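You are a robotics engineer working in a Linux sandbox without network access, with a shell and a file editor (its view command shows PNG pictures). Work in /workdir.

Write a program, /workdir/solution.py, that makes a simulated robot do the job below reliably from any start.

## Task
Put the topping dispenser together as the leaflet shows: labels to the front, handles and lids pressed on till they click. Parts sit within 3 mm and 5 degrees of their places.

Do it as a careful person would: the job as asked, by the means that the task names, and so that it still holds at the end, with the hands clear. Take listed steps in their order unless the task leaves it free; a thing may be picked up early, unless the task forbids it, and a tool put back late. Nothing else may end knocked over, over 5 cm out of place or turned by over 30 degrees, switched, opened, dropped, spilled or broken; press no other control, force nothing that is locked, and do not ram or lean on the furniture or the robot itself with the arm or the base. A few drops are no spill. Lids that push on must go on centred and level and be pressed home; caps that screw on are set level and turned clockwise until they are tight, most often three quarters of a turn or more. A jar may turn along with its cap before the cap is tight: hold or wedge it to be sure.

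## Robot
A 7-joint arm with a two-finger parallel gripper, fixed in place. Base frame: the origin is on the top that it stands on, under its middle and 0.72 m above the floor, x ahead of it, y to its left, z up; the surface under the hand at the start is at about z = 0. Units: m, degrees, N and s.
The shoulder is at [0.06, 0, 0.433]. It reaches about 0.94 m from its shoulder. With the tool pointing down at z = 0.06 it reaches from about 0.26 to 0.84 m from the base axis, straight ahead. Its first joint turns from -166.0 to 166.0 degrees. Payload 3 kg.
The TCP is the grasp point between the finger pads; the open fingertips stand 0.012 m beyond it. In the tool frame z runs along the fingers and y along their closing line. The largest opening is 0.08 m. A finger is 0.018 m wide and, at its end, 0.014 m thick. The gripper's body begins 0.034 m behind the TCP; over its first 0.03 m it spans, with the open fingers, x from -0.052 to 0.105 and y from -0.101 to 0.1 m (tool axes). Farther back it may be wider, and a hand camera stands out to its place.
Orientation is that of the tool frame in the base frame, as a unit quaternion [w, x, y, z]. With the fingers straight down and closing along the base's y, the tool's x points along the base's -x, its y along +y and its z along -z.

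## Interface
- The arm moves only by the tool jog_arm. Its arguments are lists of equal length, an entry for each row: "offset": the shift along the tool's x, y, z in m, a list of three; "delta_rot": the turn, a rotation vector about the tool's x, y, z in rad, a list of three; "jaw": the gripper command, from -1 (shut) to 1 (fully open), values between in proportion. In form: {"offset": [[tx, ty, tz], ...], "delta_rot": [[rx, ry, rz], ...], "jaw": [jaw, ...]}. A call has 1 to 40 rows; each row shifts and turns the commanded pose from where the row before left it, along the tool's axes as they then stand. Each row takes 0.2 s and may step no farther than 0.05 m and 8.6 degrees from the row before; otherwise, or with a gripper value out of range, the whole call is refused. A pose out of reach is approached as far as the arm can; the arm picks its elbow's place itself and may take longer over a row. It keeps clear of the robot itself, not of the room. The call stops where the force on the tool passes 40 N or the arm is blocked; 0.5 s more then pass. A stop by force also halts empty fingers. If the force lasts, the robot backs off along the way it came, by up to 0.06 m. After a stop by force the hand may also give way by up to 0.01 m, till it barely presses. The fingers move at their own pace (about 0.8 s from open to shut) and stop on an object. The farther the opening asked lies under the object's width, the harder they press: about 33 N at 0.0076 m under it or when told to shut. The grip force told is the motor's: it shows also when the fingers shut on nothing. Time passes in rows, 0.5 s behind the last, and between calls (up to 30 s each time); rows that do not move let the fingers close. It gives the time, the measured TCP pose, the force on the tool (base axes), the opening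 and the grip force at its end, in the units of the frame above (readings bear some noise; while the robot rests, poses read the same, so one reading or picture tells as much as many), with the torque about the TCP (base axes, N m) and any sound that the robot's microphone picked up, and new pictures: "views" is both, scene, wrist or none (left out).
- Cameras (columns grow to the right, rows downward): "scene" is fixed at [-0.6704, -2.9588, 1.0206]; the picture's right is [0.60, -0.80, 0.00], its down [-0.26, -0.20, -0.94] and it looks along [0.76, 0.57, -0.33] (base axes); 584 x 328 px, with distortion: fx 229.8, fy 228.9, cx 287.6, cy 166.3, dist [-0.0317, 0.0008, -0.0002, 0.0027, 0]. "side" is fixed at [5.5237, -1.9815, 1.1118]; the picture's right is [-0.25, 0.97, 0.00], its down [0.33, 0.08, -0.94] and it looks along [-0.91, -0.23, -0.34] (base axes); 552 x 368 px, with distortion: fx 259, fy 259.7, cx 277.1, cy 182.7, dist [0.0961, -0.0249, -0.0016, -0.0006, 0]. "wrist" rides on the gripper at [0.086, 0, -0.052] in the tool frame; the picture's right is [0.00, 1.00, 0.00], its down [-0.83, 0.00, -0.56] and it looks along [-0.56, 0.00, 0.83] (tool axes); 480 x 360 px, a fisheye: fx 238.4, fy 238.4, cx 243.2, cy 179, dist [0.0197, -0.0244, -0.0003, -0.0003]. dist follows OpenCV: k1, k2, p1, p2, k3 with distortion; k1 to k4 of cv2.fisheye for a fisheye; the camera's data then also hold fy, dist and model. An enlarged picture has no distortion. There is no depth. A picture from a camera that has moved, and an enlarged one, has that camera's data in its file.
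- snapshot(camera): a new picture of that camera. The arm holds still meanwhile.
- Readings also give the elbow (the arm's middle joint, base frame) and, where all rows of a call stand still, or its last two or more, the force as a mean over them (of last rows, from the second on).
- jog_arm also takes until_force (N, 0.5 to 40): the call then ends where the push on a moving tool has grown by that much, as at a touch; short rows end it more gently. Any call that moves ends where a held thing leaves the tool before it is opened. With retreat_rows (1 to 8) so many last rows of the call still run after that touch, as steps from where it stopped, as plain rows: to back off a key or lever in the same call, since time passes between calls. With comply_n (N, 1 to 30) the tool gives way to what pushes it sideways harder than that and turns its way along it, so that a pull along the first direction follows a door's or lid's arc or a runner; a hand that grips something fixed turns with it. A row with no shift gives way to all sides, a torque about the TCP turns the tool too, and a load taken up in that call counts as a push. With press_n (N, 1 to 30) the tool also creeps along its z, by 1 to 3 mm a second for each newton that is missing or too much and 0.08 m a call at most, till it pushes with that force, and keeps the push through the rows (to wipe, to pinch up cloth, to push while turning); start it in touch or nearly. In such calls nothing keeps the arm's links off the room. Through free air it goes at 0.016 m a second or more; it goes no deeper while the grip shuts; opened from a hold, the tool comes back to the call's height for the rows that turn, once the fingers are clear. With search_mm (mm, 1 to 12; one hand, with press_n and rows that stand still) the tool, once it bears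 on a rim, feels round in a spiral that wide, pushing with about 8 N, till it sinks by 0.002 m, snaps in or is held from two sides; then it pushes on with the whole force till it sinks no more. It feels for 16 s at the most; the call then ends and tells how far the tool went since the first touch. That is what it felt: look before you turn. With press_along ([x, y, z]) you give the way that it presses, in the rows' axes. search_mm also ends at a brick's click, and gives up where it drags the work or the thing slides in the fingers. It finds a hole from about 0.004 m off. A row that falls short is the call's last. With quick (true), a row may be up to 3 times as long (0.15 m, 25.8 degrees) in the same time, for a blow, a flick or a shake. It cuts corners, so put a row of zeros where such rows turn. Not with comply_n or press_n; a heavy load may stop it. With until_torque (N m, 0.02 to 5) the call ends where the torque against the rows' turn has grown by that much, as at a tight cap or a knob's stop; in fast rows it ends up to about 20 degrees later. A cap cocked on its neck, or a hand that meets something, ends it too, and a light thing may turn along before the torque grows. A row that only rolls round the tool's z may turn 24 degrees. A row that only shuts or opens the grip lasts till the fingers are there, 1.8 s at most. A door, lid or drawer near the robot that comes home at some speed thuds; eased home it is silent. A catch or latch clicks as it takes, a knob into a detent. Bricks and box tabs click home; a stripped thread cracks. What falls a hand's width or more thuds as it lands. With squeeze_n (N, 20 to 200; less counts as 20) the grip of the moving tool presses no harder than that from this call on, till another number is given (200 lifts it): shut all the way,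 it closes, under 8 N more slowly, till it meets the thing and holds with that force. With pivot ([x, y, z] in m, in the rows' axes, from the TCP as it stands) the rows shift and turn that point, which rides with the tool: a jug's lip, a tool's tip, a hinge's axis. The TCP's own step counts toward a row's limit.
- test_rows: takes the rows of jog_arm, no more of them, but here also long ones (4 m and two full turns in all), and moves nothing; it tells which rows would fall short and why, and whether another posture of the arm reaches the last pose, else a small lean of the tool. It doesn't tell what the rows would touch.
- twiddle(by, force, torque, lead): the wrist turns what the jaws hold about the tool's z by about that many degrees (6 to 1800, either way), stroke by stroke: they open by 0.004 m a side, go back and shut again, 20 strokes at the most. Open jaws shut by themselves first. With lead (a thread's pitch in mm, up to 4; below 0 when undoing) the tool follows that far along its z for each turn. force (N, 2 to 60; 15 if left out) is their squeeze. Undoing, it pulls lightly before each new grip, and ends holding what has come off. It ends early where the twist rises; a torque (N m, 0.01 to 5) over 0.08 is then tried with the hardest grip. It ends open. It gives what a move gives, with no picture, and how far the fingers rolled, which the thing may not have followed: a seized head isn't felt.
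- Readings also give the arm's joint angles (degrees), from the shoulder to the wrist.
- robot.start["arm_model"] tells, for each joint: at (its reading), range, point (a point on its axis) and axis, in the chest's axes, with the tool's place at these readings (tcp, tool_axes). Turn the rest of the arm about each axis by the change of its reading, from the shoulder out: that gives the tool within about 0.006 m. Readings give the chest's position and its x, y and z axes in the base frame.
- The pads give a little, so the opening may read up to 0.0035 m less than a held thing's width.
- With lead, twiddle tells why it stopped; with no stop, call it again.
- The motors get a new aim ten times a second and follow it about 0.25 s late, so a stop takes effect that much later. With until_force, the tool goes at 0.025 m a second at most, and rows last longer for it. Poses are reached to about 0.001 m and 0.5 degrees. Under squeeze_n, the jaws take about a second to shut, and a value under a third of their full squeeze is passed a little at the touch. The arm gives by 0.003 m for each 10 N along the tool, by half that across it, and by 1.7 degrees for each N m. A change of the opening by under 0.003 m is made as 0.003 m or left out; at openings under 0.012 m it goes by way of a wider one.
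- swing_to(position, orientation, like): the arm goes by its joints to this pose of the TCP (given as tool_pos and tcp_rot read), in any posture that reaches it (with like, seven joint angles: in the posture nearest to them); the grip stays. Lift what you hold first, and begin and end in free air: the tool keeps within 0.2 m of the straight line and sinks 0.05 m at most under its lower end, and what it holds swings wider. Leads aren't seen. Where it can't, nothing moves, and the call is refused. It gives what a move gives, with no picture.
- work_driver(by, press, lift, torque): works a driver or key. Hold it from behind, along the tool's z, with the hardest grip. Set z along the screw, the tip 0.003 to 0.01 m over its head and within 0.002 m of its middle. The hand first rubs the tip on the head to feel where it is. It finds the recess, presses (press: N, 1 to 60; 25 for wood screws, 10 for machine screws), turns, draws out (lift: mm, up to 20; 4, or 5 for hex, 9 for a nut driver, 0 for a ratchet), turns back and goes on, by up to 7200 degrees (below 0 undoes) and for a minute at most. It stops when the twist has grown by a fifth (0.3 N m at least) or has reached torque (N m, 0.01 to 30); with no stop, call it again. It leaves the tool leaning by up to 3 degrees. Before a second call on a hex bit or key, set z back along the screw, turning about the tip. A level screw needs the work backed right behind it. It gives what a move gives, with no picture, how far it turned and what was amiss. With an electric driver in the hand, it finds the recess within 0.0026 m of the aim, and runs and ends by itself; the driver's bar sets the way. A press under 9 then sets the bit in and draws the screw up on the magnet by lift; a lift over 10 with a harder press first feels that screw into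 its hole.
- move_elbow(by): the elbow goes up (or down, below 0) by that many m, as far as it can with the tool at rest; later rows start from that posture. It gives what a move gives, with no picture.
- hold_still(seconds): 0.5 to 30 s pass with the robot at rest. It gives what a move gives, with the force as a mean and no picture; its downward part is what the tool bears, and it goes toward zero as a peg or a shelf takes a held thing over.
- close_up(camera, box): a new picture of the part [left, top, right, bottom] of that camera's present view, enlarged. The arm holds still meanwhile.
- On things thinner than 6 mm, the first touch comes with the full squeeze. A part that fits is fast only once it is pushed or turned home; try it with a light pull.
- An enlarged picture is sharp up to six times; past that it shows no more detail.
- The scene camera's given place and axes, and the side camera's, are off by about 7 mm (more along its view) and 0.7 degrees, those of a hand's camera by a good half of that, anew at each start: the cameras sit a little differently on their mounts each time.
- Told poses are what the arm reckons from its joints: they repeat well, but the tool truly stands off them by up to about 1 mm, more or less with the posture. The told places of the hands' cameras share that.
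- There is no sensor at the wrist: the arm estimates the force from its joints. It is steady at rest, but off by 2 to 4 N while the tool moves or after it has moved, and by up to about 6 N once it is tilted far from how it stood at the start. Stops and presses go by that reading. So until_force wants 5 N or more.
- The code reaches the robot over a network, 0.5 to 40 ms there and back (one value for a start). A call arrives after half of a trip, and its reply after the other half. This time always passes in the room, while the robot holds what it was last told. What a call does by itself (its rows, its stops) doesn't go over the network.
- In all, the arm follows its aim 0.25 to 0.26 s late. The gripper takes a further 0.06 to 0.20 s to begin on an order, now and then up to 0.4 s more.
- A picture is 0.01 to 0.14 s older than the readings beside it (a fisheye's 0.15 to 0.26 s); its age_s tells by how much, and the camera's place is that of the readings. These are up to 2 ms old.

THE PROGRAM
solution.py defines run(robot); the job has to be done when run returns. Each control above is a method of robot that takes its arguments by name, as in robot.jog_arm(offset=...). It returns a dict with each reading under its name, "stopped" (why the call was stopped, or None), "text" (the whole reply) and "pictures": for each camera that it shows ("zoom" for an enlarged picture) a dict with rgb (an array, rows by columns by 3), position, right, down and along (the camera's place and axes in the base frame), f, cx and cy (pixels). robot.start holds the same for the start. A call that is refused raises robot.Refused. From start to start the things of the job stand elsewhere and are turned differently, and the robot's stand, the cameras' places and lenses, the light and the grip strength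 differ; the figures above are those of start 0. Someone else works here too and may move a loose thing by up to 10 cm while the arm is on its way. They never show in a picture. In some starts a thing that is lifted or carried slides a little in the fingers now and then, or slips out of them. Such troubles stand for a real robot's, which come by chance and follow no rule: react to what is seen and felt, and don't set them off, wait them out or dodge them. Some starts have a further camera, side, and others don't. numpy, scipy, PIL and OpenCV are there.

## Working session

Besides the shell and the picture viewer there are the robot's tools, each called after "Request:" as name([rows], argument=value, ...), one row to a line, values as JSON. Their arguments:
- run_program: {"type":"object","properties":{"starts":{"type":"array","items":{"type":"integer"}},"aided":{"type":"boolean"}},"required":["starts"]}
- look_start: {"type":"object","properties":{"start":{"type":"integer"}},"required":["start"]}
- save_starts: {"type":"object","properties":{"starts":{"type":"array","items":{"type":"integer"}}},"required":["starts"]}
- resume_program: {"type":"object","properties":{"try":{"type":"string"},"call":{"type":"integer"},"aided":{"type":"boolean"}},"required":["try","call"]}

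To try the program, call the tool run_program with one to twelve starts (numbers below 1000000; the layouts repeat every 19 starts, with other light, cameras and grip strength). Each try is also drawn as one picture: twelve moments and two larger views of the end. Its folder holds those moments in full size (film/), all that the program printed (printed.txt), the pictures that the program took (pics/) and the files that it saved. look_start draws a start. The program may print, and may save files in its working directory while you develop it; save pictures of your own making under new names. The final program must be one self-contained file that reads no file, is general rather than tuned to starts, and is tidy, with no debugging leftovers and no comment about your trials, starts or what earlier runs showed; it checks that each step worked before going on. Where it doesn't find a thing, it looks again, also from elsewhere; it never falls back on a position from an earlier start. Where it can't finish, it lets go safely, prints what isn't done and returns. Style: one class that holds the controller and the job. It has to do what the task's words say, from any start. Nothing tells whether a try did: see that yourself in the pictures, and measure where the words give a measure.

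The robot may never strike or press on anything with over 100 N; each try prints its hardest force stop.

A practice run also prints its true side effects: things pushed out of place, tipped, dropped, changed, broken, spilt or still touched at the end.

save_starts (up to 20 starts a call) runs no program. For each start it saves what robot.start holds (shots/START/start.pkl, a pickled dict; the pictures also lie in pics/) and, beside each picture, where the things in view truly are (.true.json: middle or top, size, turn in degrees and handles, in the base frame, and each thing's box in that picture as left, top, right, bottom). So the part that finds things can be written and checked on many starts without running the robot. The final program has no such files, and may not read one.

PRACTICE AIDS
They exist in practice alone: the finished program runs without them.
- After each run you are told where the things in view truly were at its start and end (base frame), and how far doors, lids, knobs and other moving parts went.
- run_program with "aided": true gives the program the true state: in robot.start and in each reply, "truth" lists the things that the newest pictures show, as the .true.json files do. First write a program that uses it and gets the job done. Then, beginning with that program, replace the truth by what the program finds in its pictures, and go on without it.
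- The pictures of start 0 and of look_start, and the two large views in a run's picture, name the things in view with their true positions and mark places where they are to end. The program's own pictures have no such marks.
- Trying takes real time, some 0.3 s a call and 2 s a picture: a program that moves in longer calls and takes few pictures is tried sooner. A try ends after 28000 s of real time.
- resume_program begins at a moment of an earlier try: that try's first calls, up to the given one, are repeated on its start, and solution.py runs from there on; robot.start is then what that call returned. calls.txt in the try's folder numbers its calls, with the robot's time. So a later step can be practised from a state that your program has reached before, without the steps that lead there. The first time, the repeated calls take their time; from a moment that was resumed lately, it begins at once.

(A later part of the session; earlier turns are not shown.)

```bash
cd /workdir && cat src/h_look.py
```

```text
    # ---------------------------------------------------------------- looking

    def overview(self):
        """Wide pictures of the whole table from high above, from other places each time."""
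        radius, offset = next(self.rounds)
        bearings = np.array([-65, -25, 15, 55, 95]) + offset
        views = []
        for bearing in bearings[::1 if self.to_polar(self.tool)[1] < 15 else -1]:
            camera = self.from_polar([radius, bearing, 0.56, 0, 0, 0]) @ self.turn("y", 22)
            if self.fly(camera @ self.shift(*-self.LENS[:3, 3])):
                views.append(self.snapshot())
        return views

    def look_round(self, place):
        """Wide pictures of a place on the table from three sides."""
        bearing = self.to_polar(self.shift(*place) @ self.DOWN)[1]
        return [self.snapshot() for twist in (-70, 30, 130) if self.face(place, bearing + twist)]

    def showing(self, views, point, screens=()):
        return [view for view in views if not self.hidden(view, point[None], [*screens, *self.hand(view)])[0]]

    def middle(self, thing):
        return self.apply(thing.pose, self.shapes[thing.kind].middle)

    def outline(self, thing, margin):
        """Points round a thing, for an enlarged picture of it."""
        corners = self.apply(thing.pose, self.shapes[thing.kind].corners)
        return np.vstack([corners + margin * way for way in (*np.eye(3)[:2], *-np.eye(3)[:2])])

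    def search_large(self, kind, views, heights, turns, span, count):
        """Fits of the stand or a leaflet at the places that are most like it, the best first."""
        shape, fits = self.shapes[kind], []
        for pose in self.sweep(shape, heights, views, count):
            seen = self.showing(views, self.apply(pose, shape.middle))
            if seen:
                fits.append(self.match(shape, [pose @ self.turn("z", turn) for turn in turns], seen, span, 0.004, tries=2))
        self.log(kind, [(pose[:2, 3], agree) for pose, agree in fits])  #D
        return sorted(fits, key=lambda entry: -entry[1])

    def survey(self):
        """Finds whatever isn't known: the stand, the leaflets that stand about, and the loose parts."""
        if not self.stand_known:
            views = self.find_stand()
            self.find_leaflets(views, 0.7)
            self.find_parts(views, upright=True)
        if self.lost_at is not None:
            views = self.look_round(self.lost_at)
            for part in self.loose():
                if np.linalg.norm(self.middle(part) - self.lost_at) < 0.2 and self.gone(part, views):
                    self.forget(part)
            self.lost_at, self.searches = None, len(self.ROUNDS)
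            self.find_parts(views, upright=False)
        while self.searches and any(self.missing(kind) for kind in self.PARTS):
            self.log("missing", [(kind, self.missing(kind)) for kind in self.PARTS if self.missing(kind)])  #D
            self.searches -= 1
            self.find_parts(self.overview(), upright=False)

    def gone(self, part, views):
        """Whether the wide pictures show that the part no longer lies where it did."""
        screens = self.screens(part)
        seen = self.showing(views, self.middle(part), screens)
        if seen: self.log("still", part.kind, len(seen), self.fit(self.shapes[part.kind], part.pose, seen, (1, 1, 0, 0, 0, 2), screens, (2, 1.5))[1])  #D
        return bool(seen) and self.fit(self.shapes[part.kind], part.pose, seen, (1, 1, 0, 0, 0, 2), screens, (2, 1.5))[1] < 0.4

    def find_stand(self):
        """Looks for the stand from high above and makes sure of it from close by. Returns the wide pictures."""
        views = [self.snapshot()]
        for _ in self.ROUNDS:
            views += self.overview()
            for pose, agree in self.search_large("stand", views, [0.1045], (0, 180), 0.028, 3)[:2]:
                if agree > 0.3:
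                    self.move_dispenser(self.stand, pose)
                    self.find_leaflets(views, 0.35)
                    self.stand_known = self.calibrate(views)
                if self.stand_known:
                    return views
        raise RuntimeError("the stand isn't to be seen")

    def move_dispenser(self, member, pose):
        """Moves the model of the stand and all that is fitted to it, so that the member has the pose."""
        moved = pose @ np.linalg.inv(member.pose)
        for thing in self.things:
            if thing is self.stand or thing.slot is not None:
                thing.pose = moved @ thing.pose

    def find_leaflets(self, views, least):
        """Takes the best fit of a leaflet, and all others that are good enough, as obstacles."""
        self.things = [thing for thing in self.things if thing.kind != "leaflet"]
        for pose, agree in self.search_large("leaflet", views, [0, 0.265], (-2, 0, 2), 0.06, 4):
            leaflet = self.thing("leaflet", None, pose)
            if agree > (least if self.things[-1].kind == "leaflet" else 0.35) and not self.overlaps(leaflet, 0.03):
                self.things.append(leaflet)
                self.log("leaflet", agree, self.truth(leaflet))  #D

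    def calibrate(self, wide):
        """Fits the stand, and the camera's place on the hand, to pictures from all sides. False if it isn't there."""
        stand, shape, before, views = self.stand, self.shapes["stand"], self.mount, []
        top = self.apply(stand.pose, np.array([0, 0, 0.1]))
        bearing = self.to_polar(stand.pose @ self.DOWN)[1]
        for twist in (-80, 0, 80, 170):
            if self.face(top, bearing + twist, skip=[stand, *self.assembled()]):
                views.append(self.close_up(self.outline(stand, 0.02)))
        spread, mount = (10, 10, 0, 0, 0, 5), (8, 8, 8, 1, 1, 1)
        pose, agree = self.fit(shape, stand.pose, views, spread, self.screens(stand),
                               (20, 14, 10, 8, 5, 3, 2, 1.5, 1.5, 1.5), mount_spread=mount)
        self.log("calibrate", len(views), agree, self.between(np.eye(4), self.mount) * 1000)  #D
        if agree < 0.6:
            self.mount = before
            return False
        pose, agree = self.fit(shape, pose, views + wide, spread, self.screens(stand),
                               (3, 3, 2, 2, 1.5, 1.5, 1.5), mount_spread=mount)
        self.move_dispenser(stand, pose)
        self.log("calibrate", agree, self.between(np.eye(4), self.mount) * 1000, self.truth(stand))  #D
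        self.table += list(self.apply(pose, shape.corners)[:, :2])
        self.read_strips(views + wide)
        return True

    def read_strips(self, views):
        """Reads from the coloured strips on the stand which hopper goes on which side."""
        votes = 0.0
        for view, (x, sign) in itertools.product(views, ((-50, 1), (50, -1))):
            strip = self.apply(self.stand.pose, self.block(x + np.arange(-25, 26, 5), [-40], (87, 93, 99)) * MM)
            first, second = (self.likeness(view, colour) for colour in self.colours)
            seen = ~self.hidden(view, strip, self.screens())
            votes += sign * (seen * self.sample(first - second, self.project(view, strip[None]))).sum()
        self.log("strips", votes)  #D
        if votes < 0:
            self.colours = self.colours[::-1]

    def lying(self, kind, upright):
        """The ways in which a part may lie on the table."""
        rests = np.array(self.PARTS[kind].rests, float)
        if upright:
            rests = rests[1:2] if kind == "handle" else rests[:1]
        return [self.upright(up) for up in rests]

    def match_part(self, kind, place, rests, views, screens, span, fine):
        """The best fit of a part that lies in one of the rests near the place."""
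        shape, fits = self.shapes[kind], []
        for rest in rests:
            on_end = abs(rest[2, 1 if kind == "handle" else 2]) > 0.9 and kind != "wheel"
            period = 180 if not on_end else 1 if kind == "handle" else 90
            spread = (5, 5, 0.3 * fine, 0, 0, 8 * (period > 1))
            poses = [self.lay(kind, self.turn("z", yaw) @ rest, place) for yaw in range(0, period, 6 if fine else 15)]
            pose, agree = self.match(shape, poses, views, span, 0.002 if fine else 0.003, screens, spread, tries=2 + fine)
            fits.append((agree, pose, spread))
            if period == 180 or kind == "chute":
                bulk = self.shift(*self.boxes(kind, [pose])[0][0, 0])
                other = bulk @ self.turn("z", period) @ np.linalg.solve(bulk, pose)
                fits.append((*self.match(shape, [other], views, 0.008, 0.002, screens, spread)[::-1], spread))
        fits = sorted(fits, key=lambda entry: -entry[0])[:1 + fine]
        return max((self.shake(shape, pose, agree, views, spread, screens, count=8 * fine) for agree, pose, spread in fits),
                   key=lambda entry: entry[1])

    def overlaps(self, part, depth=12 * MM):
        """Whether the part would lie inside something else."""
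        boxes = self.boxes(part.kind, [part.pose])
        depths = [-self.separation(boxes, thing)[0] for thing in self.others(part)]
        return max(depths[1:]) > depth or depths[0] > 0.045 and part.kind != "leaflet"

    def missing(self, kind):
        """The colours of those parts of the kind that aren't known."""
        colours = list(self.PARTS[kind].colours)
        for thing in self.things:
            if thing.kind == kind:
                colours.remove(thing.colour)
        return colours

    def find_parts(self, views, upright):
        """Looks in the wide pictures for the parts that aren't known, and makes sure of each from close by."""
        for kind in ("hopper", "wheel", "chute", "lid", "handle") if views else ():
            height, radius = np.array(self.PARTS[kind].patch) * MM
            rests = self.lying(kind, upright)
            for colour in sorted(set(self.missing(kind))):
                screens, guesses = self.screens(), []
                for place, _ in self.spots(colour, height, radius, views, screens, 25 if colour == "white" else 10):
                    seen = self.showing(views, place, screens)
                    if seen and not self.overlaps(self.thing("handle", None, self.shift(*place))):
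                        pose, agree = self.match_part(kind, place[:2], rests, seen, screens, 0.015, False)
                        tint = np.mean([self.tint(view, self.shapes[kind], pose, colour) for view in seen])
                        guesses.append((agree * tint, self.thing(kind, colour, pose)))
                for score, part in sorted(guesses, key=lambda entry: -entry[0])[:5]:
                    if score > 0.15 and colour in self.missing(kind) and not self.overlaps(part, 0.02):
                        if self.study(part, rests):
                            self.things.append(part)
                            self.table.append(self.middle(part)[:2])
                        self.log("found" if self.things[-1] is part else "not found", kind, colour, score, self.middle(part), self.truth(part))  #D

    def find_tumbled(self, kind, colour, views):
        """Looks in the wide pictures for a part that has come to lie any way up, on the table or on the dispenser."""
        cells = self.level(0.025)[::3, ::3].reshape(-1, 3)
        top = 0.1 + max(self.middle(thing)[2] for thing in (self.stand, *self.assembled()))
        space = self.block(np.arange(-0.11, 0.111, 0.012), np.arange(-0.06, 0.061, 0.012), np.arange(0.12, top + 0.05, 0.012))
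        places, tried = np.vstack([cells[self.inside(cells) > -0.12], self.apply(self.stand.pose, space)]), []
        for pose, score in self.rummage(kind, colour, places, views):
            part = self.thing(kind, colour, pose)
            if score > 0.25 and len(tried) < 4 and all(np.linalg.norm(self.middle(part) - place) > 0.05 for place in tried):
                tried.append(self.middle(part))
                if self.study_tumbled(part):
                    self.things.append(part)
                self.log("found tumbled" if self.things[-1] is part else "not found tumbled", kind, score, self.middle(part), self.truth(part))  #D
                if colour not in self.missing(kind):
                    return

    def match_tumbled(self, part, views):
        """The best fit of a part that lies any way up near its pose, and the share of its edges that agree."""
        shape, screens = self.shapes[part.kind], self.screens(part)
        spread, reach = (6, 6, 6, 12, 12, 12), (16, 11, 7, 4, 2.5, 1.5)
        places = self.middle(part) + self.random.normal(0, 0.012, (3000, 3))
        spins = [self.turn(self.PARTS[part.kind].twins[0], angle)
                 for angle in {"chute": (0, 90), "wheel": (0, 20, 40)}.get(part.kind, (0,))]
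        fits = [self.fit(shape, pose @ spin, views, spread, screens, reach)
                for pose, _ in self.rummage(part.kind, part.colour, places, views)[:12] for spin in spins]
        best = max(fits, key=lambda entry: entry[1])[0]
        for centre in (shape.middle, self.boxes(part.kind, [np.eye(4)])[0][0, 0]):
            flipped = best @ self.shift(*centre) @ self.turn("x", 180) @ self.shift(*-centre)
            fits += [self.fit(shape, flipped @ spin, views, spread, screens, reach) for spin in spins]
        fits = sorted(fits, key=lambda entry: -entry[1])[:3]
        return max((self.shake(shape, *entry, views, spread, screens, count=8) for entry in fits), key=lambda entry: entry[1])

    def study_tumbled(self, part):
        """Measures a part that may lie any way up, from close by and from three sides. False if it isn't there."""
        bearing = self.to_polar(self.shift(*self.middle(part)) @ self.DOWN)[1]
        views = [self.close_up(self.outline(part, 0.04)) for twist in (-70, 30, 130)
                 if self.face(self.middle(part), bearing + twist, skip=self.assembled())]
        if len(views) < 2:
            return False
        part.pose, agree = self.match_tumbled(part, views)
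        for view in views: self.show("tumbled", view, [(part.kind, part.pose)])  #D
        rested = self.rested(part.kind, part.pose)
        part.leaning = not np.less(self.gap(part.pose, rested), (2 * MM, 3)).all() if part.kind not in ("wheel", "handle") else True
        self.log("tumbled", agree, part.leaning, self.gap(part.pose, rested))  #D
        twins = [thing for thing in self.things if thing.kind == part.kind
                 and np.linalg.norm(self.middle(thing) - self.middle(part)) < 0.018]
        return agree > 0.42 and not twins

    def forget(self, part):
        """Takes the part off the map, to be looked for again."""
        self.things = [thing for thing in self.things if thing is not part]
        self.lost_at = np.r_[self.middle(part)[:2], 0.02]

    def study(self, part, rests):
        """Measures a loose part from close by, and from a second side if in doubt. False if it isn't there."""
        shape, screens, views, yaw = self.shapes[part.kind], self.screens(part), [], None
        for least in (0.62, 0.45):
            if self.face(self.middle(part), yaw, skip=[part]):
                views.append(self.close_up(self.outline(part, 0.025)))
            if not views:
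                break
            part.pose, agree = self.match_part(part.kind, self.middle(part)[:2], rests, views, screens, 0.02, True)
            if len(views) > 1:
                pose, better = self.shake(shape, part.pose, agree, views, (5, 5, 5, 10, 10, 10), screens)
                self.log("leaning", agree, better, self.delta(part.pose, pose))  #D
                if better > agree + 0.1:
                    part.pose, agree, part.leaning = pose, better - 0.05, True
            tint = np.mean([self.tint(view, shape, part.pose, part.colour) for view in views])
            self.log("study", part.kind, agree, tint); self.show("study", views[-1], [(part.kind, part.pose)])  #D
            if agree < 0.28 or tint < 0.4:
                break
            if agree > least:
                self.read_sides(part, views[-1])
                return not self.overlaps(part)
            yaw = self.to_polar(self.tool)[[1, 3]].sum() + 120
        return False

    def read_sides(self, part, view):
        """Looks for the label's print on those sides of a hopper that the view shows."""
        band = self.block(np.linspace(-18, 18, 61), [-28.2], np.arange(48, 75, 1.5)) * MM
        for angle in list(part.fronts):
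            side = part.pose @ self.turn("z", angle)
            points = self.apply(side, band)
            ray = self.eye(view) - points.mean(0)
            facing = -side[:3, 1] @ ray / np.linalg.norm(ray)
            hidden = self.hidden(view, points, [*self.screens(part), *self.hand(view)])
            if len(part.fronts) > 1 and facing > 0.1 and not hidden.any():
                tones = self.sample(self.tones(view), self.project(view, points).reshape(61, -1, 2)).mean(2)
                self.log("side", angle, facing, np.median(np.abs(tones[3:] - tones[:-3]), 0).max())  #D
                if np.median(np.abs(tones[3:] - tones[:-3]), 0).max() > 0.06:
                    part.fronts = [angle]
                elif facing > 0.2:
                    part.fronts.remove(angle)
        if len(part.fronts) == 1:
            part.pose, part.fronts = part.pose @ self.turn("z", part.fronts[0]), [0]

    def find_label(self, hopper):
        """Looks at the hopper's sides in turn. False if too many of them can't be seen where it stands."""
        for angle in list(hopper.fronts):
            label = hopper.pose @ self.turn("z", angle) @ self.shift(0, -0.028, 0.06)
            if len(hopper.fronts) > 1 and angle in hopper.fronts:
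                if self.face(label[:3, 3], tilt=-5, skip=[hopper], normal=-label[:3, 1]):
                    self.read_sides(hopper, self.look_again(hopper))
        self.log("label", hopper.fronts, self.truth(hopper))  #D
        return len(hopper.fronts) == 1

    def refit(self, thing, pose, view, span, spread, turns=(0,), axes=None, ways=(0, 1), shakes=6):
        """Fits a thing that should be close to the pose; turns are about the axis that is across the ways."""
        axes = np.eye(4) if axes is None else axes
        frame = self.shift(*self.apply(pose, self.shapes[thing.kind].middle))
        frame[:3, :3] = axes[:3, :3]
        poses = [frame @ self.turn("xyz"[3 - sum(ways)], turn) @ np.linalg.solve(frame, pose) for turn in turns]
        return self.match(self.shapes[thing.kind], poses, [view], span, max(span / 10, 0.5 * MM), self.screens(thing),
                          spread, axes, axes[:3, list(ways)].T, 2, shakes)

    def measure_grip(self, view):
        """Measures how the held part sits in the fingers. False if the picture doesn't tell."""
        part, shape, expected = self.held, self.shapes[self.held.kind], self.tool @ self.grip
        screens = self.screens(part)
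        free, seen = (self.edges(view, shape, expected, [*some, *self.hand(view)])[2].sum() for some in ([], screens))
        if seen < 0.6 * free:
            self.log("grip hidden", seen / free)  #D
            return False
        axis = self.PARTS[part.kind].twins[0]
        along, across = expected[:3, "xyz".index(axis)], self.tool[:3, 1]
        pivot = self.tool.copy()
        pivot[:3, :3] = Rotation.from_matrix(np.column_stack([np.cross(across, along), across, along])).as_matrix()
        spins = {"lid": range(-12, 13, 3), "wheel": range(-30, 30, 6)}.get(part.kind, (0,))
        spread = (3, 1.5, 3, 0.5, 4, {"lid": 4, "wheel": 8, "handle": 0}.get(part.kind, 0.2))
        pose, agree = self.fit(shape, expected, [view], spread, screens, (4, 3, 2, 1.5, 1.5), pivot)
        if agree < 0.62:
            pose, agree = self.shake(shape, pose, agree, [view], spread, screens, pivot)
        for span, pitch in ((0.018, 20), (0.032, 40)):
            poses = [pivot @ self.turn("y", angle) @ np.linalg.solve(pivot, expected) @ self.turn(axis, spin)
                     for angle in range(-pitch, pitch + 1, 4) for spin in spins]
            slid, better = self.match(shape, poses, [view], span, 1.8 * MM, screens, spread, pivot, pivot[:3, [0, 2]].T, 8, 16)
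            self.log("grip", part.kind, agree, self.delta(expected, pose, self.tool), better, self.delta(expected, slid, self.tool), self.truth(part, pose))  #D
            if better > agree + 0.04 + 3 * self.gap(pose, slid)[0]:
                pose, agree = slid, better
            if agree > 0.55:
                break
        if agree > 0.4:
            self.grip = np.linalg.solve(self.tool, pose)
        self.last_agree = agree  #D
        return agree > 0.4

    def telling(self, thing, view):
        """Whether the view shows enough of the thing's edges, running both ways, to tell where it is."""
        _, normals, weights = self.edges(view, self.shapes[thing.kind], thing.pose, [*self.screens(thing), *self.hand(view)])
        pixel = np.linalg.norm(self.middle(thing) - self.eye(view)) / view.f
        return np.linalg.eigvalsh(normals.T * weights @ normals)[0] * pixel > 0.02

    def measure_mate(self, mate, view, turning):
        """Measures where the dispenser stands by one of its parts, or by the stand if that is hidden;
        with turning, also how it is turned."""
        mate = next((thing for thing in (mate, self.stand) if self.telling(thing, view)), None)
        if mate is None:
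            self.log("mate hidden")  #D
            return
        expected = self.shift(z=-self.stand.pose[2, 3]) @ mate.pose
        pose, agree = self.fit(self.shapes[mate.kind], expected, [view], (1, 1, 0.7, 0, 0, turning), self.screens(mate),
                               (5, 3, 2, 1.5, 1.5))
        moved, better = self.refit(mate, expected, view, 0.005, (3, 3, 1, 0, 0, 2 * turning))
        self.log("mate", mate.kind, agree, self.delta(mate.pose, pose, self.stand.pose), better, self.delta(mate.pose, moved, self.stand.pose), self.truth(mate, pose))  #D
        if better > agree + 0.08:
            pose, agree = moved, better
        if agree < 0.4:
            self.stand_known = False
            raise RuntimeError("the dispenser isn't where it stood")
        self.move_dispenser(mate, pose)

    def sits(self, part):
        """Whether the part is seen in its place, from where the hand is or else from a better view."""
        turns = range(0, 60, 10) if part.kind == "wheel" else (0,)
        for again in (False, True):
            if again and not self.face(self.middle(part), skip=[part, self.mate(part.kind, part.slot)]):
                break
            view = self.close_up(self.outline(part, 0.015))
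            pose, agree = self.refit(part, part.pose, view, 0.004, (2, 2, 2, 1, len(turns), 2), turns, part.pose, (0, 2), 4)
            self.log("seated", part.kind, agree, self.delta(part.pose, pose, self.stand.pose), self.truth(part, rel=True)); self.show("seated", view, [(part.kind, pose)])  #D
            if agree > 0.35:
                return True
        return False

    def look_again(self, part):
        """Measures a loose part from where the hand is, and returns the view."""
        view = self.close_up(self.outline(part, 0.015))
        turning = part.kind != "handle" or self.ready(part)
        spread = (5, 5, 2, 3, 3, 8) if part.leaning else (5, 5, 0.5, 0, 0, 8 * turning)
        pose, agree = self.refit(part, part.pose, view, 0.012, spread, range(-12, 13, 4) if turning else (0,))
        self.log("look", part.kind, agree, self.delta(part.pose, pose), self.truth(part, pose)); self.show("take", view, [(part.kind, pose)])  #D
        if agree < 0.4:
            self.forget(part)
            raise RuntimeError("it isn't where it lay")
        part.pose = pose if part.leaning else self.lay(part.kind, pose, self.apply(pose, self.shapes[part.kind].middle)[:2])
        return view
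```

```bash
cd /workdir && cat src/i_grasp.py
```

```text
    # --------------------------------------------------------------- planning

    def fitted(self, kind, slot):
        """The part of that kind in the slot, or None."""
        return next((thing for thing in self.things if thing.kind == kind and thing.slot == slot), None)

    def assembled(self):
        return [thing for thing in self.things if thing.slot is not None]

    def loose(self, kind=None):
        return [thing for thing in self.things
                if thing.kind in self.PARTS and thing.slot is None and kind in (None, thing.kind)]

    def mate(self, kind, slot):
        return self.stand if kind == "chute" else self.fitted(self.PARTS[kind].onto, slot)

    def goal(self, kind, slot, like=None):
        """Where the part belongs; of its like turns, the one nearest to the given pose."""
        pose = self.mate(kind, slot).pose @ self.shift(*np.array(self.PARTS[kind].place) * MM)
        if kind == "chute":
            pose = pose @ self.shift(0.1 * slot - 0.05)
        return pose if like is None else self.twin(kind, pose, like)

    def twin(self, kind, pose, like):
        axis, step = self.PARTS[kind].twins
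        return max((pose @ self.turn(axis, angle) for angle in range(0, 360, step)),
                   key=lambda other: np.sum(other[:3, :3] * like[:3, :3]))

    def grasps(self, part, tilts, aside=False):
        """Ways to take a part where it lies; with aside, also those that only serve to move it."""
        x, y, z = np.eye(3)
        ring = [self.turn("z" if part.kind == "lid" else "y", angle)[:3, 0] for angle in range(0, 180, 15)]
        holds = {
            "chute": [((0, 0, 70), (x, y), 56, 0), ((0, 0, 78), (x, y), 56, 10)],
            "wheel": [((0, -36.5, 0.5), ring[::4], 8, 0), ((0, -39.5, 5), ring[:1], 8, 15)],
            "handle": [((0, -3, 0), ring, 32, 0), ((0, -7, 0), ring[:1], 32, 5), ((0, -7, 5), ring[:1], 32, 12)],
            "hopper": [((0, 0, 80), (x, y), 56, 0), ((0, 0, 90), (x, y), 56, 10)],
            "lid": [((0, 0, 25.5), ring, 18, 0)],
        }[part.kind]
        if aside:
            holds += {
                "chute": [((0, 0, up), (x, y), 56, 20) for up in (38, 54)]
                + [((0, 0, 13), (x, y), 44, 25)] * int(part.pose[2, 2] < -0.9),
                "wheel": [((0, along, 0), (x,), 40, 5 + abs(along - 7)) for along in (-6, 7, 20)] + [((0, 40, 0), (x,), 8, 15)],
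                "handle": [((0, 0, 7), (y,), 20, 30)],
                "hopper": [((0, 0, up), (x, y), 56, 20) for up in (12, 22, 36, 50, 65)],
                "lid": [((0, 0, 8), (x, y), 56, 20)] + [((side, 0, 8), (y,), 56, 25) for side in (-16, 16)],
            }[part.kind]
        found = []
        for point, ways, width, cost in holds:
            for way, side, tilt in itertools.product(ways, (1, -1), tilts):
                way = side * part.pose[:3, :3] @ way
                if abs(way[2]) < (0.13 if ways is ring else 0.52):
                    opening, lean = min(80, width + 22) * MM, np.radians(abs(tilt))
                    tip = (12 * np.cos(lean) + 9 * np.sin(lean)) * MM
                    place = self.apply(part.pose, np.array(point) * MM)
                    place[2] = max(place[2] + (tip - 12 * MM) * (part.kind == "lid"),
                                   tip + 2.5 * MM + abs(way[2]) * (opening / 2 + 0.015))
                    tool = (self.shift(*place) @ self.turn("z", np.degrees(np.arctan2(-way[0], way[1])))
                            @ self.turn("x", np.degrees(np.arcsin(way[2]))) @ self.tool_pose((0, 0, 0), 0, tilt))
                    grip = np.linalg.solve(tool, part.pose)
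                    end_on = part.kind == "wheel" and grip[0, 3] < -0.01
                    found.append(SimpleNamespace(grip=grip, width=width * MM, tilt=tilt, opening=opening,
                                                 cost=cost + abs(tilt) / 2 + 35 * end_on))
        body = self.hand_at([np.linalg.inv(grasp.grip) for grasp in found] + [np.eye(4)], 0, 6)
        clear = self.separation(body, self.thing(part.kind, None, np.eye(4))) > 2 * MM
        return [grasp for grasp, good in zip(found, clear) if good]

    def strain(self, part, tools, opening, backs=((0, 0, 0), (0, 0, 0.04), (0, 0, 0.08))):
        """How awkward each tool pose and the way to it are: infinite where they can't be, more where
        the like has failed before, and BLOCKED more for each loose part that is in the way."""
        tools, things = np.array(tools), self.others(part)
        movable = np.array([thing.kind in self.PARTS and thing.slot is None for thing in things])
        gaps, room = np.ones((len(tools), len(things))), np.full(len(tools), 90.0)
        gaps[:, 0] = self.lowest(self.hand_at(tools, 0, 6))
        for back in [*backs, None]:
            usable = (gaps[:, ~movable].min(1) > 2 * MM) & (room > 3)
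            if back is not None and usable.any():
                nearer, less = self.clearance(self.shift(*back) @ tools[usable], opening, things)
                gaps[usable], room[usable] = np.minimum(gaps[usable], nearer), np.minimum(room[usable], less)
        blocks = movable & (gaps < 4 * MM)
        costs = 60 * np.exp(-np.where(blocks, 1, gaps).min(1).clip(0) / (6 * MM)) + 2 * np.maximum(0, 22 - room)
        for failed in self.failed:
            alike = np.einsum("nij,ij->n", tools[:, :3, :3], failed[:3, :3]) > 1 + 2 * np.cos(np.radians(18))
            costs += 50 * alike * (np.linalg.norm(tools[:, :3, 3] - failed[:3, 3], axis=1) < 0.03)
        return np.where(usable, costs + self.BLOCKED * blocks.sum(1), np.inf)

    def in_the_way(self, part, grasp):
        tool, things = part.pose @ np.linalg.inv(grasp.grip), [thing for thing in self.loose() if thing is not part]
        gaps = self.clearance([self.shift(z=up) @ tool for up in (0, 0.04, 0.08)], grasp.opening, things)[0]
        return [thing for thing, gap in zip(things, gaps.T) if gap.min() < 4 * MM]

    def best_grasps(self, part, grasps, count):
        """The easiest of the grasps, with the strain of the pick added to their cost."""
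        for opening in {grasp.opening for grasp in grasps}:
            group = [grasp for grasp in grasps if grasp.opening == opening]
            tools = [part.pose @ np.linalg.inv(grasp.grip) for grasp in group]
            for grasp, cost in zip(group, self.strain(part, tools, opening)):
                grasp.cost += cost
        return sorted((grasp for grasp in grasps if np.isfinite(grasp.cost)), key=lambda grasp: grasp.cost)[:count]

    def ready(self, part):
        """Whether the part lies on the table the same way up as it is to be fitted."""
        return abs(part.pose[2, 1]) < 0.3 if part.kind in ("wheel", "handle") else part.pose[2, 2] > 0.9

    def plan_fit(self, part, slot):
        """The best way to take the part from where it lies to its slot, or None."""
        spec, goal = self.PARTS[part.kind], self.goal(part.kind, slot)
        grasps = self.best_grasps(part, self.grasps(part, range(-30, 41, 10)), 100) if self.ready(part) else []
        if not grasps:
            return None
        axis, step = spec.twins
        angles = range(0, 360, step) if axis == "z" else (0, -15, 15, -30, 30)
        options = list(itertools.product(grasps, angles))
        tools = [goal @ self.turn(axis, angle) @ np.linalg.inv(grasp.grip) for grasp, angle in options]
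        plans = []
        for standoff, above, extra in ((22, 0.025, 0), (10, 0.005, 60)):
            out = -goal[:3, :3] @ spec.way * (spec.depth + standoff) * MM
            costs = self.strain(part, tools, grasps[0].width + 0.01, [(0, 0, 0), out, (0, 0, 0.05), out + (0, 0, above)])
            costs += [extra + grasp.cost + abs(angle) / 3 * (axis == "y") for grasp, angle in options]
            best = costs.argmin()
            if np.isfinite(costs[best]):
                plans.append(SimpleNamespace(part=part, grasp=options[best][0], tool=tools[best], slot=slot,
                                             standoff=standoff, cost=costs[best]))
            if costs[best] < 100:
                break
        return min(plans, key=lambda plan: plan.cost, default=None)

    def free_spots(self, part, count=8):
        """The most open places among those between which the parts lay, and the room round them."""
        cells = self.level(0)[::4, ::4].reshape(-1, 3)
        reach = np.linalg.norm(cells[:, :2] - self.shoulder[:2], axis=1)
        cells = cells[(self.inside(cells) > 0) & (reach > 0.24) & (reach < 0.66)]
        posts = self.placed_boxes(np.array([[self.shift(*cell[:2], 0.03)] for cell in cells]), [MM, MM, 0.03])
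        room = np.min([0.05 + self.inside(cells), *(self.separation(posts, thing) for thing in self.others(part))], 0)
        spots = []
        for index in np.argsort(-room):
            if room[index] > 0.05 and all(np.linalg.norm(cells[index] - spot) > 0.05 for spot, _ in spots):
                spots.append((cells[index], room[index]))
        return spots[:count]

    def plan_move(self, part, slot=None, keep_clear=None):
        """The best way to set the part down elsewhere, turned toward the way up that it needs, or None.

        With slot, it is to be easy to fit from there; with keep_clear, out of the way of that plan.
        """
        pairs = [] if self.ready(part) else self.rightings(part)
        if not pairs or pairs[0][0].cost > self.BLOCKED:
            plain = self.best_grasps(part, self.grasps(part, range(-40, 61, 10), True), 6)
            pairs = [(grasp, grasp.tilt) for grasp in plain if not pairs or grasp.cost < self.BLOCKED] or pairs
        options = [SimpleNamespace(part=part, grasp=grasp, tool=self.set_down(part, grasp, tilt, spot[:2], yaw), slot=None,
                                   cost=grasp.cost + 400 * max(0, 0.14 - room) + 60 * np.linalg.norm(spot - part.pose[:3, 3]))
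                   for (grasp, tilt), (spot, room), yaw in itertools.product(pairs, self.free_spots(part), range(0, 360, 30))]
        if not options:
            return None
        costs = self.strain(part, [option.tool for option in options], max(grasp.opening for grasp, _ in pairs))
        if keep_clear is not None:
            hand = self.hand_at([keep_clear.part.pose @ np.linalg.inv(keep_clear.grasp.grip)], 0.08)
            for index in np.flatnonzero(np.isfinite(costs)):
                placed = self.thing(part.kind, None, options[index].tool @ options[index].grasp.grip)
                costs[index] += self.BLOCKED * (self.separation(hand, placed)[0] < 0.015)
        for option, cost in zip(options, costs):
            option.cost += cost if cost < self.BLOCKED else np.inf
        options = sorted((option for option in options if np.isfinite(option.cost)), key=lambda option: option.cost)
        if slot is None or not options:
            return options[0] if options else None
        home, tried = part.pose, []
        for option in options:
            part.pose = self.rested(part.kind, option.tool @ option.grasp.grip)
            if len(tried) < 8 and all(self.gap(part.pose, pose)[1] > 40 or self.gap(part.pose, pose)[0] > 0.1 for _, pose in tried):
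                then = self.plan_fit(part, slot) if self.ready(part) else option
                option.cost += then.cost if then else 10 * self.BLOCKED
                tried.append((option, part.pose))
                if then and then.cost < 70:
                    break
        part.pose = home
        return min((option for option, _ in tried), key=lambda option: option.cost)

    def rightings(self, part):
        """The easiest grasps, each with the tilt of the tool that turns the part toward the way up that it needs."""
        quarter = 72 if part.kind == "handle" else 90
        pairs = [(grasp, grasp.tilt + way * quarter) for way in (-1, 1)
                 for grasp in self.best_grasps(part, self.grasps(part, -way * np.array([25, 36, 47, 58]), True), 24)]
        pairs = [pair for pair in pairs if self.righted(part, self.tool_pose((0, 0, 0), 0, pair[1]) @ pair[0].grip)
                 and self.lowest(self.hand_at([self.set_down(part, *pair, (0, 0), 0)], 0, 6))[0] > 2 * MM]
        return sorted(pairs, key=lambda pair: pair[0].cost)[:4]

    def righted(self, part, pose):
        """Whether the part, let go at the pose, is nearer to the way up that it needs."""
        pose = self.rested(part.kind, pose)
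        return abs(pose[2, 1]) < 0.3 if part.kind == "handle" else pose[2, 2] > part.pose[2, 2] + 0.3

    def set_down(self, part, grasp, tilt, place, yaw):
        """The tool pose at which the held part touches the table at the place."""
        tool, shape = self.tool_pose((0, 0, 0), yaw, tilt), self.shapes[part.kind]
        middle, corners = (self.apply(tool @ grasp.grip, points) for points in (shape.middle, shape.corners))
        return self.shift(*(place - middle[:2]), -corners[:, 2].min()) @ tool

    def rested(self, kind, pose):
        """The pose in which a part comes to lie on the table when it is let go at the pose."""
        ups = np.array(self.PARTS[kind].rests, float)
        if kind in ("wheel", "handle"):
            pose = max((pose @ self.turn("y", angle) for angle in range(0, 360, 60 if kind == "wheel" else 5)),
                       key=lambda other: other[2, 2])
        else:
            ups = np.vstack([self.apply(self.turn("z", angle), ups) for angle in range(0, 360, 90)])
        up = max(ups @ pose[:3, :3].T, key=lambda way: way[2])
        return self.lay(kind, self.upright(up) @ pose, self.apply(pose, self.shapes[kind].middle)[:2])

    def upright(self, up):
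        """The least turn that makes the direction point up."""
        axis = np.cross(up, (0, 0, 1)) + (1e-9, 0, 0)
        return self.screw(np.r_[0, 0, 0, axis / np.linalg.norm(axis) * np.arctan2(np.hypot(*up[:2]), up[2])])

    def lay(self, kind, pose, place):
        """The pose shifted so that the part lies on the table with its middle over the place."""
        shape = self.shapes[kind]
        return self.shift(*(place - self.apply(pose, shape.middle)[:2]), -self.apply(pose, shape.corners)[:, 2].min()) @ pose

    def cramped(self):
        """The loose parts that will be much harder to take once the steps up to theirs are done."""
        def ease(part):
            grasps = self.best_grasps(part, self.grasps(part, range(-20, 41, 10), True), 1)
            return grasps[0].cost % self.BLOCKED if grasps else np.inf

        real, parts = self.things, self.loose()
        now, later = [ease(part) for part in parts], {}
        self.things = list(real)
        for kind in self.PARTS:
            self.things += [self.thing(kind, None, self.goal(kind, slot), slot) for slot in (0, 1)]
            later.update({index: ease(part) for index, part in enumerate(parts) if part.kind == kind})
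        self.things = real
        self.log("cramped", [(part.kind, now[index], later[index]) for index, part in enumerate(parts) if later[index] > 15])  #D
        return [part for index, part in enumerate(parts) if later[index] > now[index] + 40]

    def plan(self, kind, slot):
        """The next move toward getting a part into the slot."""
        parts = [part for part in self.loose(kind) if kind != "hopper" or part.colour == self.colours[slot]]
        if not parts:
            raise RuntimeError(f"no {kind} is to be seen")
        plans = [self.plan_fit(part, slot) for part in parts
                 if self.ready(part) and (kind != "hopper" or self.find_label(part))]
        if min((plan.cost for plan in plans if plan), default=np.inf) > 0.8 * self.BLOCKED:
            plans += [self.plan_move(part, slot) for part in parts]
        plan = min(filter(None, plans), key=lambda plan: plan.cost + 40 * (plan.slot is None), default=None)
        if not self.assembled():
            plan = next(filter(None, map(self.plan_move, self.cramped())), plan)
        for _ in range(3):
            blockers = self.in_the_way(plan.part, plan.grasp) if plan else []
            if blockers:
                plan = self.plan_move(blockers[0], keep_clear=plan)
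        if plan is None:
            for part in parts:
                self.forget(part)
            raise RuntimeError(f"there is no way to take a {kind} and fit it")
        return plan
```

```bash
cd /workdir && cat src/j_act.py; cat dev/sab.py; cat dev/dbg.py; cat dev/sub.py
```

```text
    # --------------------------------------------------------------- handling

    def feel(self, goal, force=8, step=0.004):
        """Goes straight toward the goal until something resists. False if something did."""
        free = self.jog(self.line(self.tool, goal, step), rest=2, until_force=force)
        if self.held and not self.holding():
            raise RuntimeError(f"the {self.held.kind} slipped out of the fingers")
        return free

    def holding(self):
        return self.held is not None and self.reading["grip_width"] > self.width - 4 * MM

    def take(self, part, grasp):
        """Takes hold of a loose part and lifts it."""
        self.set_jaw(grasp.opening)
        self.go(self.shift(z=0.08) @ part.pose @ np.linalg.inv(grasp.grip))
        self.look_again(part)
        tool = part.pose @ np.linalg.inv(grasp.grip)
        arrived = self.settle(self.shift(z=0.08) @ tool, 2 * MM) and self.feel(tool, step=0.005)
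        if arrived and not self.settle(tool, 0.6 * MM): self.log("unsettled", self.delta(tool, self.tool), np.degrees(self.angles), self.force, self.reading["text"][:300])  #D
        if not (arrived and self.settle(tool, 0.6 * MM)):
            raise RuntimeError(f"the hand can't get down to the {part.kind}")
        self.look_again(part)
        distance, angle = self.gap(part.pose, tool @ grasp.grip)
        if distance > 5 * MM or angle > 10:
            raise RuntimeError(f"the {part.kind} has moved")
        self.set_jaw(0)
        self.log("width", self.reading["grip_width"], self.force)  #D
        if abs(self.reading["grip_width"] - grasp.width + 0.7 * MM) > 3.5 * MM:
            self.set_jaw(grasp.opening)
            self.forget(part)
            raise RuntimeError(f"the fingers missed the {part.kind}")
        self.held, self.grip, self.width, self.taken_at = part, grasp.grip, grasp.width, tool
        self.move(self.line(self.tool, self.shift(z=0.02) @ tool, 0.006))

    def let_go(self, opening, rest=0):
        """Opens the fingers and lifts the hand off the part."""
        self.held = None
        self.set_jaw(opening)
        self.move([], rest)
        self.rise(0.06)

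    def held_outline(self):
        return self.outline(self.thing(self.held.kind, None, self.tool @ self.grip), 0.008)

    def put_down(self, tool):
        """Sets the held part on the table, with the hand at about that pose."""
        part = self.held
        self.go(self.shift(z=0.03) @ tool)
        view = self.close_up(self.held_outline())
        self.measure_grip(view)
        self.show("put", view, [(part.kind, self.tool @ self.grip)])  #D
        if part.kind not in ("wheel", "handle") and self.ready(part):
            tool = self.rested(part.kind, tool @ self.grip) @ np.linalg.inv(self.grip)
        tool = self.shift(z=-self.apply(tool @ self.grip, self.shapes[part.kind].corners)[:, 2].min()) @ tool
        self.settle(self.shift(z=0.02) @ tool, MM)
        self.feel(self.shift(z=-MM) @ tool, 6, 0.003)
        self.log("put", part.kind, self.delta(tool, self.tool), self.force)  #D
        part.pose, part.leaning = self.rested(part.kind, self.tool @ self.grip), False
        self.let_go(self.width + 0.008, 3)

    def way(self):
        """The direction in which the held part goes home."""
        return self.stand.pose[:3, :3] @ self.PARTS[self.held.kind].way

    def before(self, tool, back):
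        """The tool's pose with the held part drawn out of its place and that many mm farther."""
        return self.shift(*-self.way() * (self.PARTS[self.held.kind].depth + back) * MM) @ tool

    def short(self, tool):
        return (tool[:3, 3] - self.tool[:3, 3]) @ self.way()

    def align(self, slot, like, back):
        """Brings the held part before its place, by a picture that shows both.

        Returns the tool's pose with the part home.
        """
        part = self.held
        mate = self.mate("wheel" if part.kind == "handle" else part.kind, slot)
        target = self.thing(part.kind, None, self.goal(part.kind, slot))
        beside = self.outline(mate, 0.005) if part.kind == "handle" else self.outline(target, 0.02)
        view = self.close_up(np.vstack([self.held_outline(), beside]))
        self.measure_grip(view)
        self.show("align", view, [(part.kind, self.tool @ self.grip), (mate.kind, mate.pose)])  #D
        self.measure_mate(mate, view, part.kind != "handle")
        tool = self.goal(part.kind, slot, like @ self.grip) @ np.linalg.inv(self.grip)
        if min(self.separation(self.hand_at([tool], self.width), thing)[0] for thing in self.others()) < -2 * MM:
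            raise RuntimeError(f"the {part.kind} has slid too far in the fingers")
        self.settle(self.before(tool, back))
        if self.gap(self.tool, self.before(tool, back))[0] > MM: self.log("unsettled", self.delta(self.before(tool, back), self.tool), np.degrees(self.angles))  #D
        if self.gap(self.tool, self.before(tool, back))[0] > 4 * MM:
            raise RuntimeError("the arm can't get there")
        return tool

    def push_in(self, tool):
        """Lowers the held part into its place. False if it didn't get there."""
        self.feel(self.shift(*self.way() * 4 * MM) @ tool, 8, 0.002)
        self.log("push", self.short(tool) * 1000, self.delta(tool, self.tool, self.stand.pose), self.force, self.truth(self.held, self.tool @ self.grip, True))  #D
        return self.short(tool) < min(0.45 * self.PARTS[self.held.kind].depth, 6) * MM

    def press(self, limit, count):
        """Presses on step by step, up to the limit (N), until there is a click. False if none came."""
        for _ in range(count):
            if "snap" in self.heard or -self.force @ self.way() > limit:
                break
            stopped = not self.jog([self.shift(*self.way() * 1.5 * MM) @ self.tool], rest=3)
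            self.log("press", self.force)  #D
            if stopped:
                break
        return "snap" in self.heard

    def push_handle(self, tool):
        """Presses the held handle onto its shaft, which slides back by its play, and draws that forward again."""
        home = self.shift(*self.way() * self.PLAY) @ tool
        self.feel(self.shift(*self.way() * 2 * MM) @ home, 7, 0.002)
        self.log("push", self.short(home) * 1000, self.delta(home, self.tool, self.stand.pose), self.force, self.heard, self.truth(self.held, self.tool @ self.grip, True))  #D
        clicked = "snap" in self.heard or self.short(home) < 5 * MM and self.press(11, 3)
        if clicked:
            self.settle(tool)
        return clicked

    def push_lid(self, tool):
        """Presses the held lid onto its hopper; if it sticks half way in, it is let fall level first."""
        self.push_in(tool)
        if 2.5 * MM < self.short(tool) < 5 * MM:
            self.set_jaw(self.width + 0.005)
            self.set_jaw(0)
        clicked = self.short(tool) < 5 * MM and self.press(45, 18)
        self.jog([self.shift(z=self.GIVE * max(0, self.force[2])) @ self.tool], rest=3)
        return clicked

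    def seat(self, plan):
        """Fits the held part into its slot and lets go of it."""
        part = self.held
        push = {"handle": self.push_handle, "lid": self.push_lid}.get(part.kind, self.push_in)
        self.go(self.before(plan.tool, plan.standoff))
        self.align(plan.slot, plan.tool, 5)
        for _ in range(4):
            tool = self.align(plan.slot, plan.tool, 2)
            self.heard = ""
            if push(tool):
                break
            self.move(self.line(self.tool, self.before(tool, 8), 0.004), rest=3)
        else:
            raise RuntimeError(f"the {part.kind} doesn't go in")
        part.slot = plan.slot
        part.pose = self.goal(part.kind, plan.slot)
        self.let_go(self.width + 0.01)
        if not self.sits(part):
            self.forget(part)
            raise RuntimeError(f"the {part.kind} hasn't stayed in its place")

    # -------------------------------------------------------------------- job

    def recover(self, tried=None):
        """Frees the hand after a step toward the tried pose has failed; a part that it holds goes back."""
        self.jog([], rest=6)
        if self.held and self.reading["grip_width"] < 2.5 * MM:
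            self.log("DROPPED", self.held.kind, (self.tool @ self.grip)[:3, 3], self.truth(self.held, self.tool @ self.grip))  #D
            self.held.pose = self.tool @ self.grip
            self.forget(self.held)
            self.held = None
            self.set_jaw(0.014)
        elif tried is not None:
            self.failed.append(tried)
        self.rise(0.06)
        if self.held and self.holding():
            self.put_down(self.taken_at)
        elif self.held:
            self.log("HANGING", self.held.kind, self.reading["grip_width"])  #D
            self.abandon()

    def abandon(self):
        """Lowers a part that hangs askew in the fingers till it touches where it came from, and lets go."""
        part, self.width = self.held, self.reading["grip_width"]
        self.fly(self.shift(z=0.08) @ self.taken_at)
        self.jog(self.line(self.tool, self.shift(z=self.taken_at[2, 3] - self.tool[2, 3]) @ self.tool, 0.004), until_force=6)
        part.pose = self.tool @ self.grip
        self.forget(part)
        self.let_go(min(0.08, self.width + 0.02))

    def install(self, kind, slot):
        """Gets a part of the kind into the slot, clearing the way for it and trying again as needed."""
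        trouble, tried = None, None
        if self.missing(kind):
            self.searches = len(self.ROUNDS)
        for _ in range(24):
            try:
                if trouble:
                    self.recover(tried)
                trouble, tried = None, None
                if self.fitted(kind, slot):
                    return
                self.survey()
                plan = self.plan(kind, slot)
                self.log("PLAN", kind, slot, plan.part.kind, "fit" if plan.slot is not None else "move", plan.grasp.tilt, plan.cost, self.to_polar(plan.tool))  #D
                tried = plan.part.pose @ np.linalg.inv(plan.grasp.grip)
                self.take(plan.part, plan.grasp)
                tried = plan.tool
                if plan.slot is None:
                    self.put_down(plan.tool)
                else:
                    self.seat(plan)
            except RuntimeError as error:
                self.log("ERROR", kind, slot, error)  #D
                trouble = error
        if not self.fitted(kind, slot):
            raise trouble or RuntimeError(f"no {kind} could be brought into place")

    def withdraw(self):
        """Lets go of what is still held, on the table, and lifts the hand clear."""
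        for release in (self.recover, self.recover, self.abandon, self.abandon):
            try:
                if self.held:
                    release()
                if self.fly(self.from_polar([0.4, self.to_polar(self.tool)[1], 0.42, 0, 0, 0])):
                    return
            except RuntimeError as error:
                print("While withdrawing:", error)

    def run(self):
        try:
            self.survey()
            slots = sorted((0, 1), key=lambda slot: self.to_polar(self.goal("chute", slot) @ self.DOWN)[0])
            for kind, slot in itertools.product(self.PARTS, slots):
                self.install(kind, slot)
        except RuntimeError as error:
            print("Stopped:", error)
        self.withdraw()
        undone = [f"{self.SIDES[slot]} {kind}" for kind in self.PARTS for slot in (0, 1) if not self.fitted(kind, slot)]
        print("Not fitted: " + ", ".join(undone) if undone else "The dispenser is put together.")


def run(robot):
    DispenserJob(robot).run()
# dev only: lets held parts fall at random moments to exercise the recovery
_P=0.45; _MAX=6
_take0=DispenserJob.take; _jog0=DispenserJob.jog; _low0=DispenserJob.low_way
_RS=[None]; _ND=[0]
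def _take(self,part,grasp):
    self.drop_in=None; _take0(self,part,grasp); self.fresh=True
def _low(self,goal):
    way=_low0(self,goal)
    if _RS[0] is None: _RS[0]=np.random.default_rng(int(self.wide.rgb.astype(int).sum()))
    if getattr(self,'fresh',False) and way and _ND[0]<_MAX and _RS[0].random()<_P:
        self.drop_in=int(len(way)*_RS[0].uniform(0.15,1.0))
    self.fresh=False
    return way
def _jog(self,path,rest=0,**options):
    n=getattr(self,'drop_in',None)
    if n is None or not self.held or not len(path): return _jog0(self,path,rest,**options)
    if n>=len(path):
        self.drop_in=n-len(path); return _jog0(self,path,rest,**options)
    self.drop_in=None; _ND[0]+=1
    p=[self.tool,*path[:n+2]]; p+=p[-1:]*2; rows=self.rows(p); k=min(len(p)-1,4)
    rows['jaw'][-k:]=[min(1.,(self.width+0.012)/0.04-1)]*k
    self.note(self.robot.jog_arm(**rows))
    self.log('SABOTAGE',self.held.kind,(np.linalg.solve(self.stand.pose,self.tool@self.grip)[:3,3]*1000).round())
    self.note(self.robot.jog_arm(offset=[[0,0,0]]*5,delta_rot=[[0,0,0]]*5,jaw=[-1]*5))
    self.reading['stopped']='sabotage'
    return False
DispenserJob.take=_take; DispenserJob.jog=_jog; DispenserJob.low_way=_low
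import time as _time, pickle as _pickle
_KIND={'dispenser stand':'stand','chute':'chute','paddle wheel':'wheel','green hopper':'hopper','orange hopper':'hopper','dispenser handle':'handle','hopper lid':'lid','leaflet':'leaflet'}
_T0=_time.time(); _LOG=open('log.txt','w'); _N=[0]; _W=[0]; _TR=[[]]
def _fmt(x):
    if isinstance(x,(float,np.floating)): return '%.3g'%x if abs(x)<1 else '%.2f'%x
    if isinstance(x,np.ndarray): return '['+' '.join(_fmt(float(round(v,3))) for v in x.ravel())+']'
    if isinstance(x,(list,tuple)): return '('+' '.join(_fmt(v) for v in x)+')'
    if isinstance(x,dict): return '{'+' '.join('%s:%s'%(k,_fmt(v)) for k,v in x.items())+'}'
    return str(x)
def _log(self,*a):
    _LOG.write('%4.0f %4.0f '%(_time.time()-_T0,self.reading.get('clock',0))+' '.join(_fmt(x) for x in a)+'\n'); _LOG.flush()
def _delta(self,a,b,axes=None):
    R=np.eye(3) if axes is None else axes[:3,:3]
    return np.r_[(b[:3,3]-a[:3,3])@R*1000,Rotation.from_matrix(b[:3,:3]@a[:3,:3].T).as_rotvec(degrees=True)@R].round(1)
def _truth(self,thing,pose=None,rel=False):
    pose=thing.pose if pose is None else pose
    c=self.apply(pose,self.shapes[thing.kind].middle)
    ts=[t for t in _TR[0] if _KIND.get(t['name'])==thing.kind]
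    if not ts: return 'T-'
    t=min(ts,key=lambda t:np.linalg.norm(t['centre']-c)); yaw=np.degrees(np.arctan2(pose[1,0],pose[0,0]))
    per={'chute':180,'lid':90,'handle':180}.get(thing.kind,360)
    out='T'+_fmt(((c-t['centre'])*1000).round(1))+' y%.1f t%s'%((yaw-t['yaw']+per/2)%per-per/2,t['tilt'])
    st=[u for u in _TR[0] if u['name']=='dispenser stand']
    if rel and st: out+=' rel'+_fmt(((np.array(t['centre'])-[*st[0]['centre'][:2],0])@self.turn('z',st[0]['yaw'])[:3,:3]*1000).round(1))+' %d'%((t['yaw']-st[0]['yaw']+180)%360-180)
    return out
def _show(self,name,v,items):
    _N[0]+=1; sc=1.5
    im=cv2.resize((255*(v.rgb/255.)**0.6).astype('uint8'),None,fx=sc,fy=sc,interpolation=cv2.INTER_CUBIC)
    for kind,pose in items:
        shape=self.shapes[kind]
        idx,n,w=self.edges(v,shape,pose,[*[(self.shapes[k],p) for k,p in items if p is not pose],*self.hand(v)])
        if not len(idx): continue
        p=self.project(v,self.apply(pose,shape.points[idx])); m,c=self.find_edges(v,p,n,2)
        for q,mm,cc in zip(p,m,c):
            col=(0,255,0) if abs(mm)<0.8 and cc>0.3 else (255,255,0) if abs(mm)<1.5 and cc>0.3 else (255,0,255)
            cv2.circle(im,tuple(int(round(x*8)) for x in (q+0.5)*sc-0.5),10,col,-1,cv2.LINE_AA,3)
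    cv2.imwrite('d%03d_%s_%s.jpg'%(_N[0],name,items[0][0]),im[::-1,::-1,::-1])
    keep={k:x for k,x in vars(v).items() if k not in('tones','hand')}
    _pickle.dump(dict(view=keep,items=items,mount=self.mount,grip=self.grip,things=[(t.kind,t.colour,t.pose,t.slot,t is self.held) for t in self.things],truth=_TR[0]),open('d%03d.pkl'%_N[0],'wb'))
    self.log('   pic',_N[0])
class _Spy:
    def __init__(s,r): s.r=r; s.start=r.start; s.Refused=r.Refused; _pickle.dump(r.start,open('start.pkl','wb'))
    def __getattr__(s,n):
        f=getattr(s.r,n)
        def call(**k):
            out=f(**k)
            if out.get('truth'): _TR[0]=out['truth']
            for cam,p in (out.get('pictures') or {}).items():
                if cam=='wrist':
                    _W[0]+=1; _pickle.dump(dict(pic={k:v for k,v in p.items() if k!='rgb'},jpg=cv2.imencode('.png',p['rgb'])[1],truth=_TR[0],reading={k:v for k,v in out.items() if k not in('pictures','truth')}),open('w%03d.pkl'%_W[0],'wb'))
                    _LOG.write('%4.0f %4.0f    pic wide %d\n'%(_time.time()-_T0,out.get('clock',0),_W[0]))
            return out
        return call
DispenserJob.log=_log; DispenserJob.delta=_delta; DispenserJob.truth=_truth; DispenserJob.show=_show
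def run(robot):
    try: DispenserJob(_Spy(robot)).run()
    except Exception:
        import traceback; traceback.print_exc(); _LOG.write(traceback.format_exc()); _LOG.flush()
def sub(f,a,b,n=1):
    f='/workdir/src/'+f+('' if f.endswith('.py') else '.py')
    s=open(f).read(); assert a in s,(f,a); open(f,'w').write(s.replace(a,b,n))

import re
def rep(f,name,new):
    p='/workdir/src/'+f+'.py'; s=open(p).read()
    m=re.search(r'(    @\w+\n)?    def %s\(.*?(?=\n\n    (?:@|def |# -)|\n\n\ndef |\Z)'%name,s,re.S); assert m,name
    tail='\n' if m.end()==len(s) else ''
    open(p,'w').write(s[:m.start()]+new.strip('\n')+tail+s[m.end():])
```

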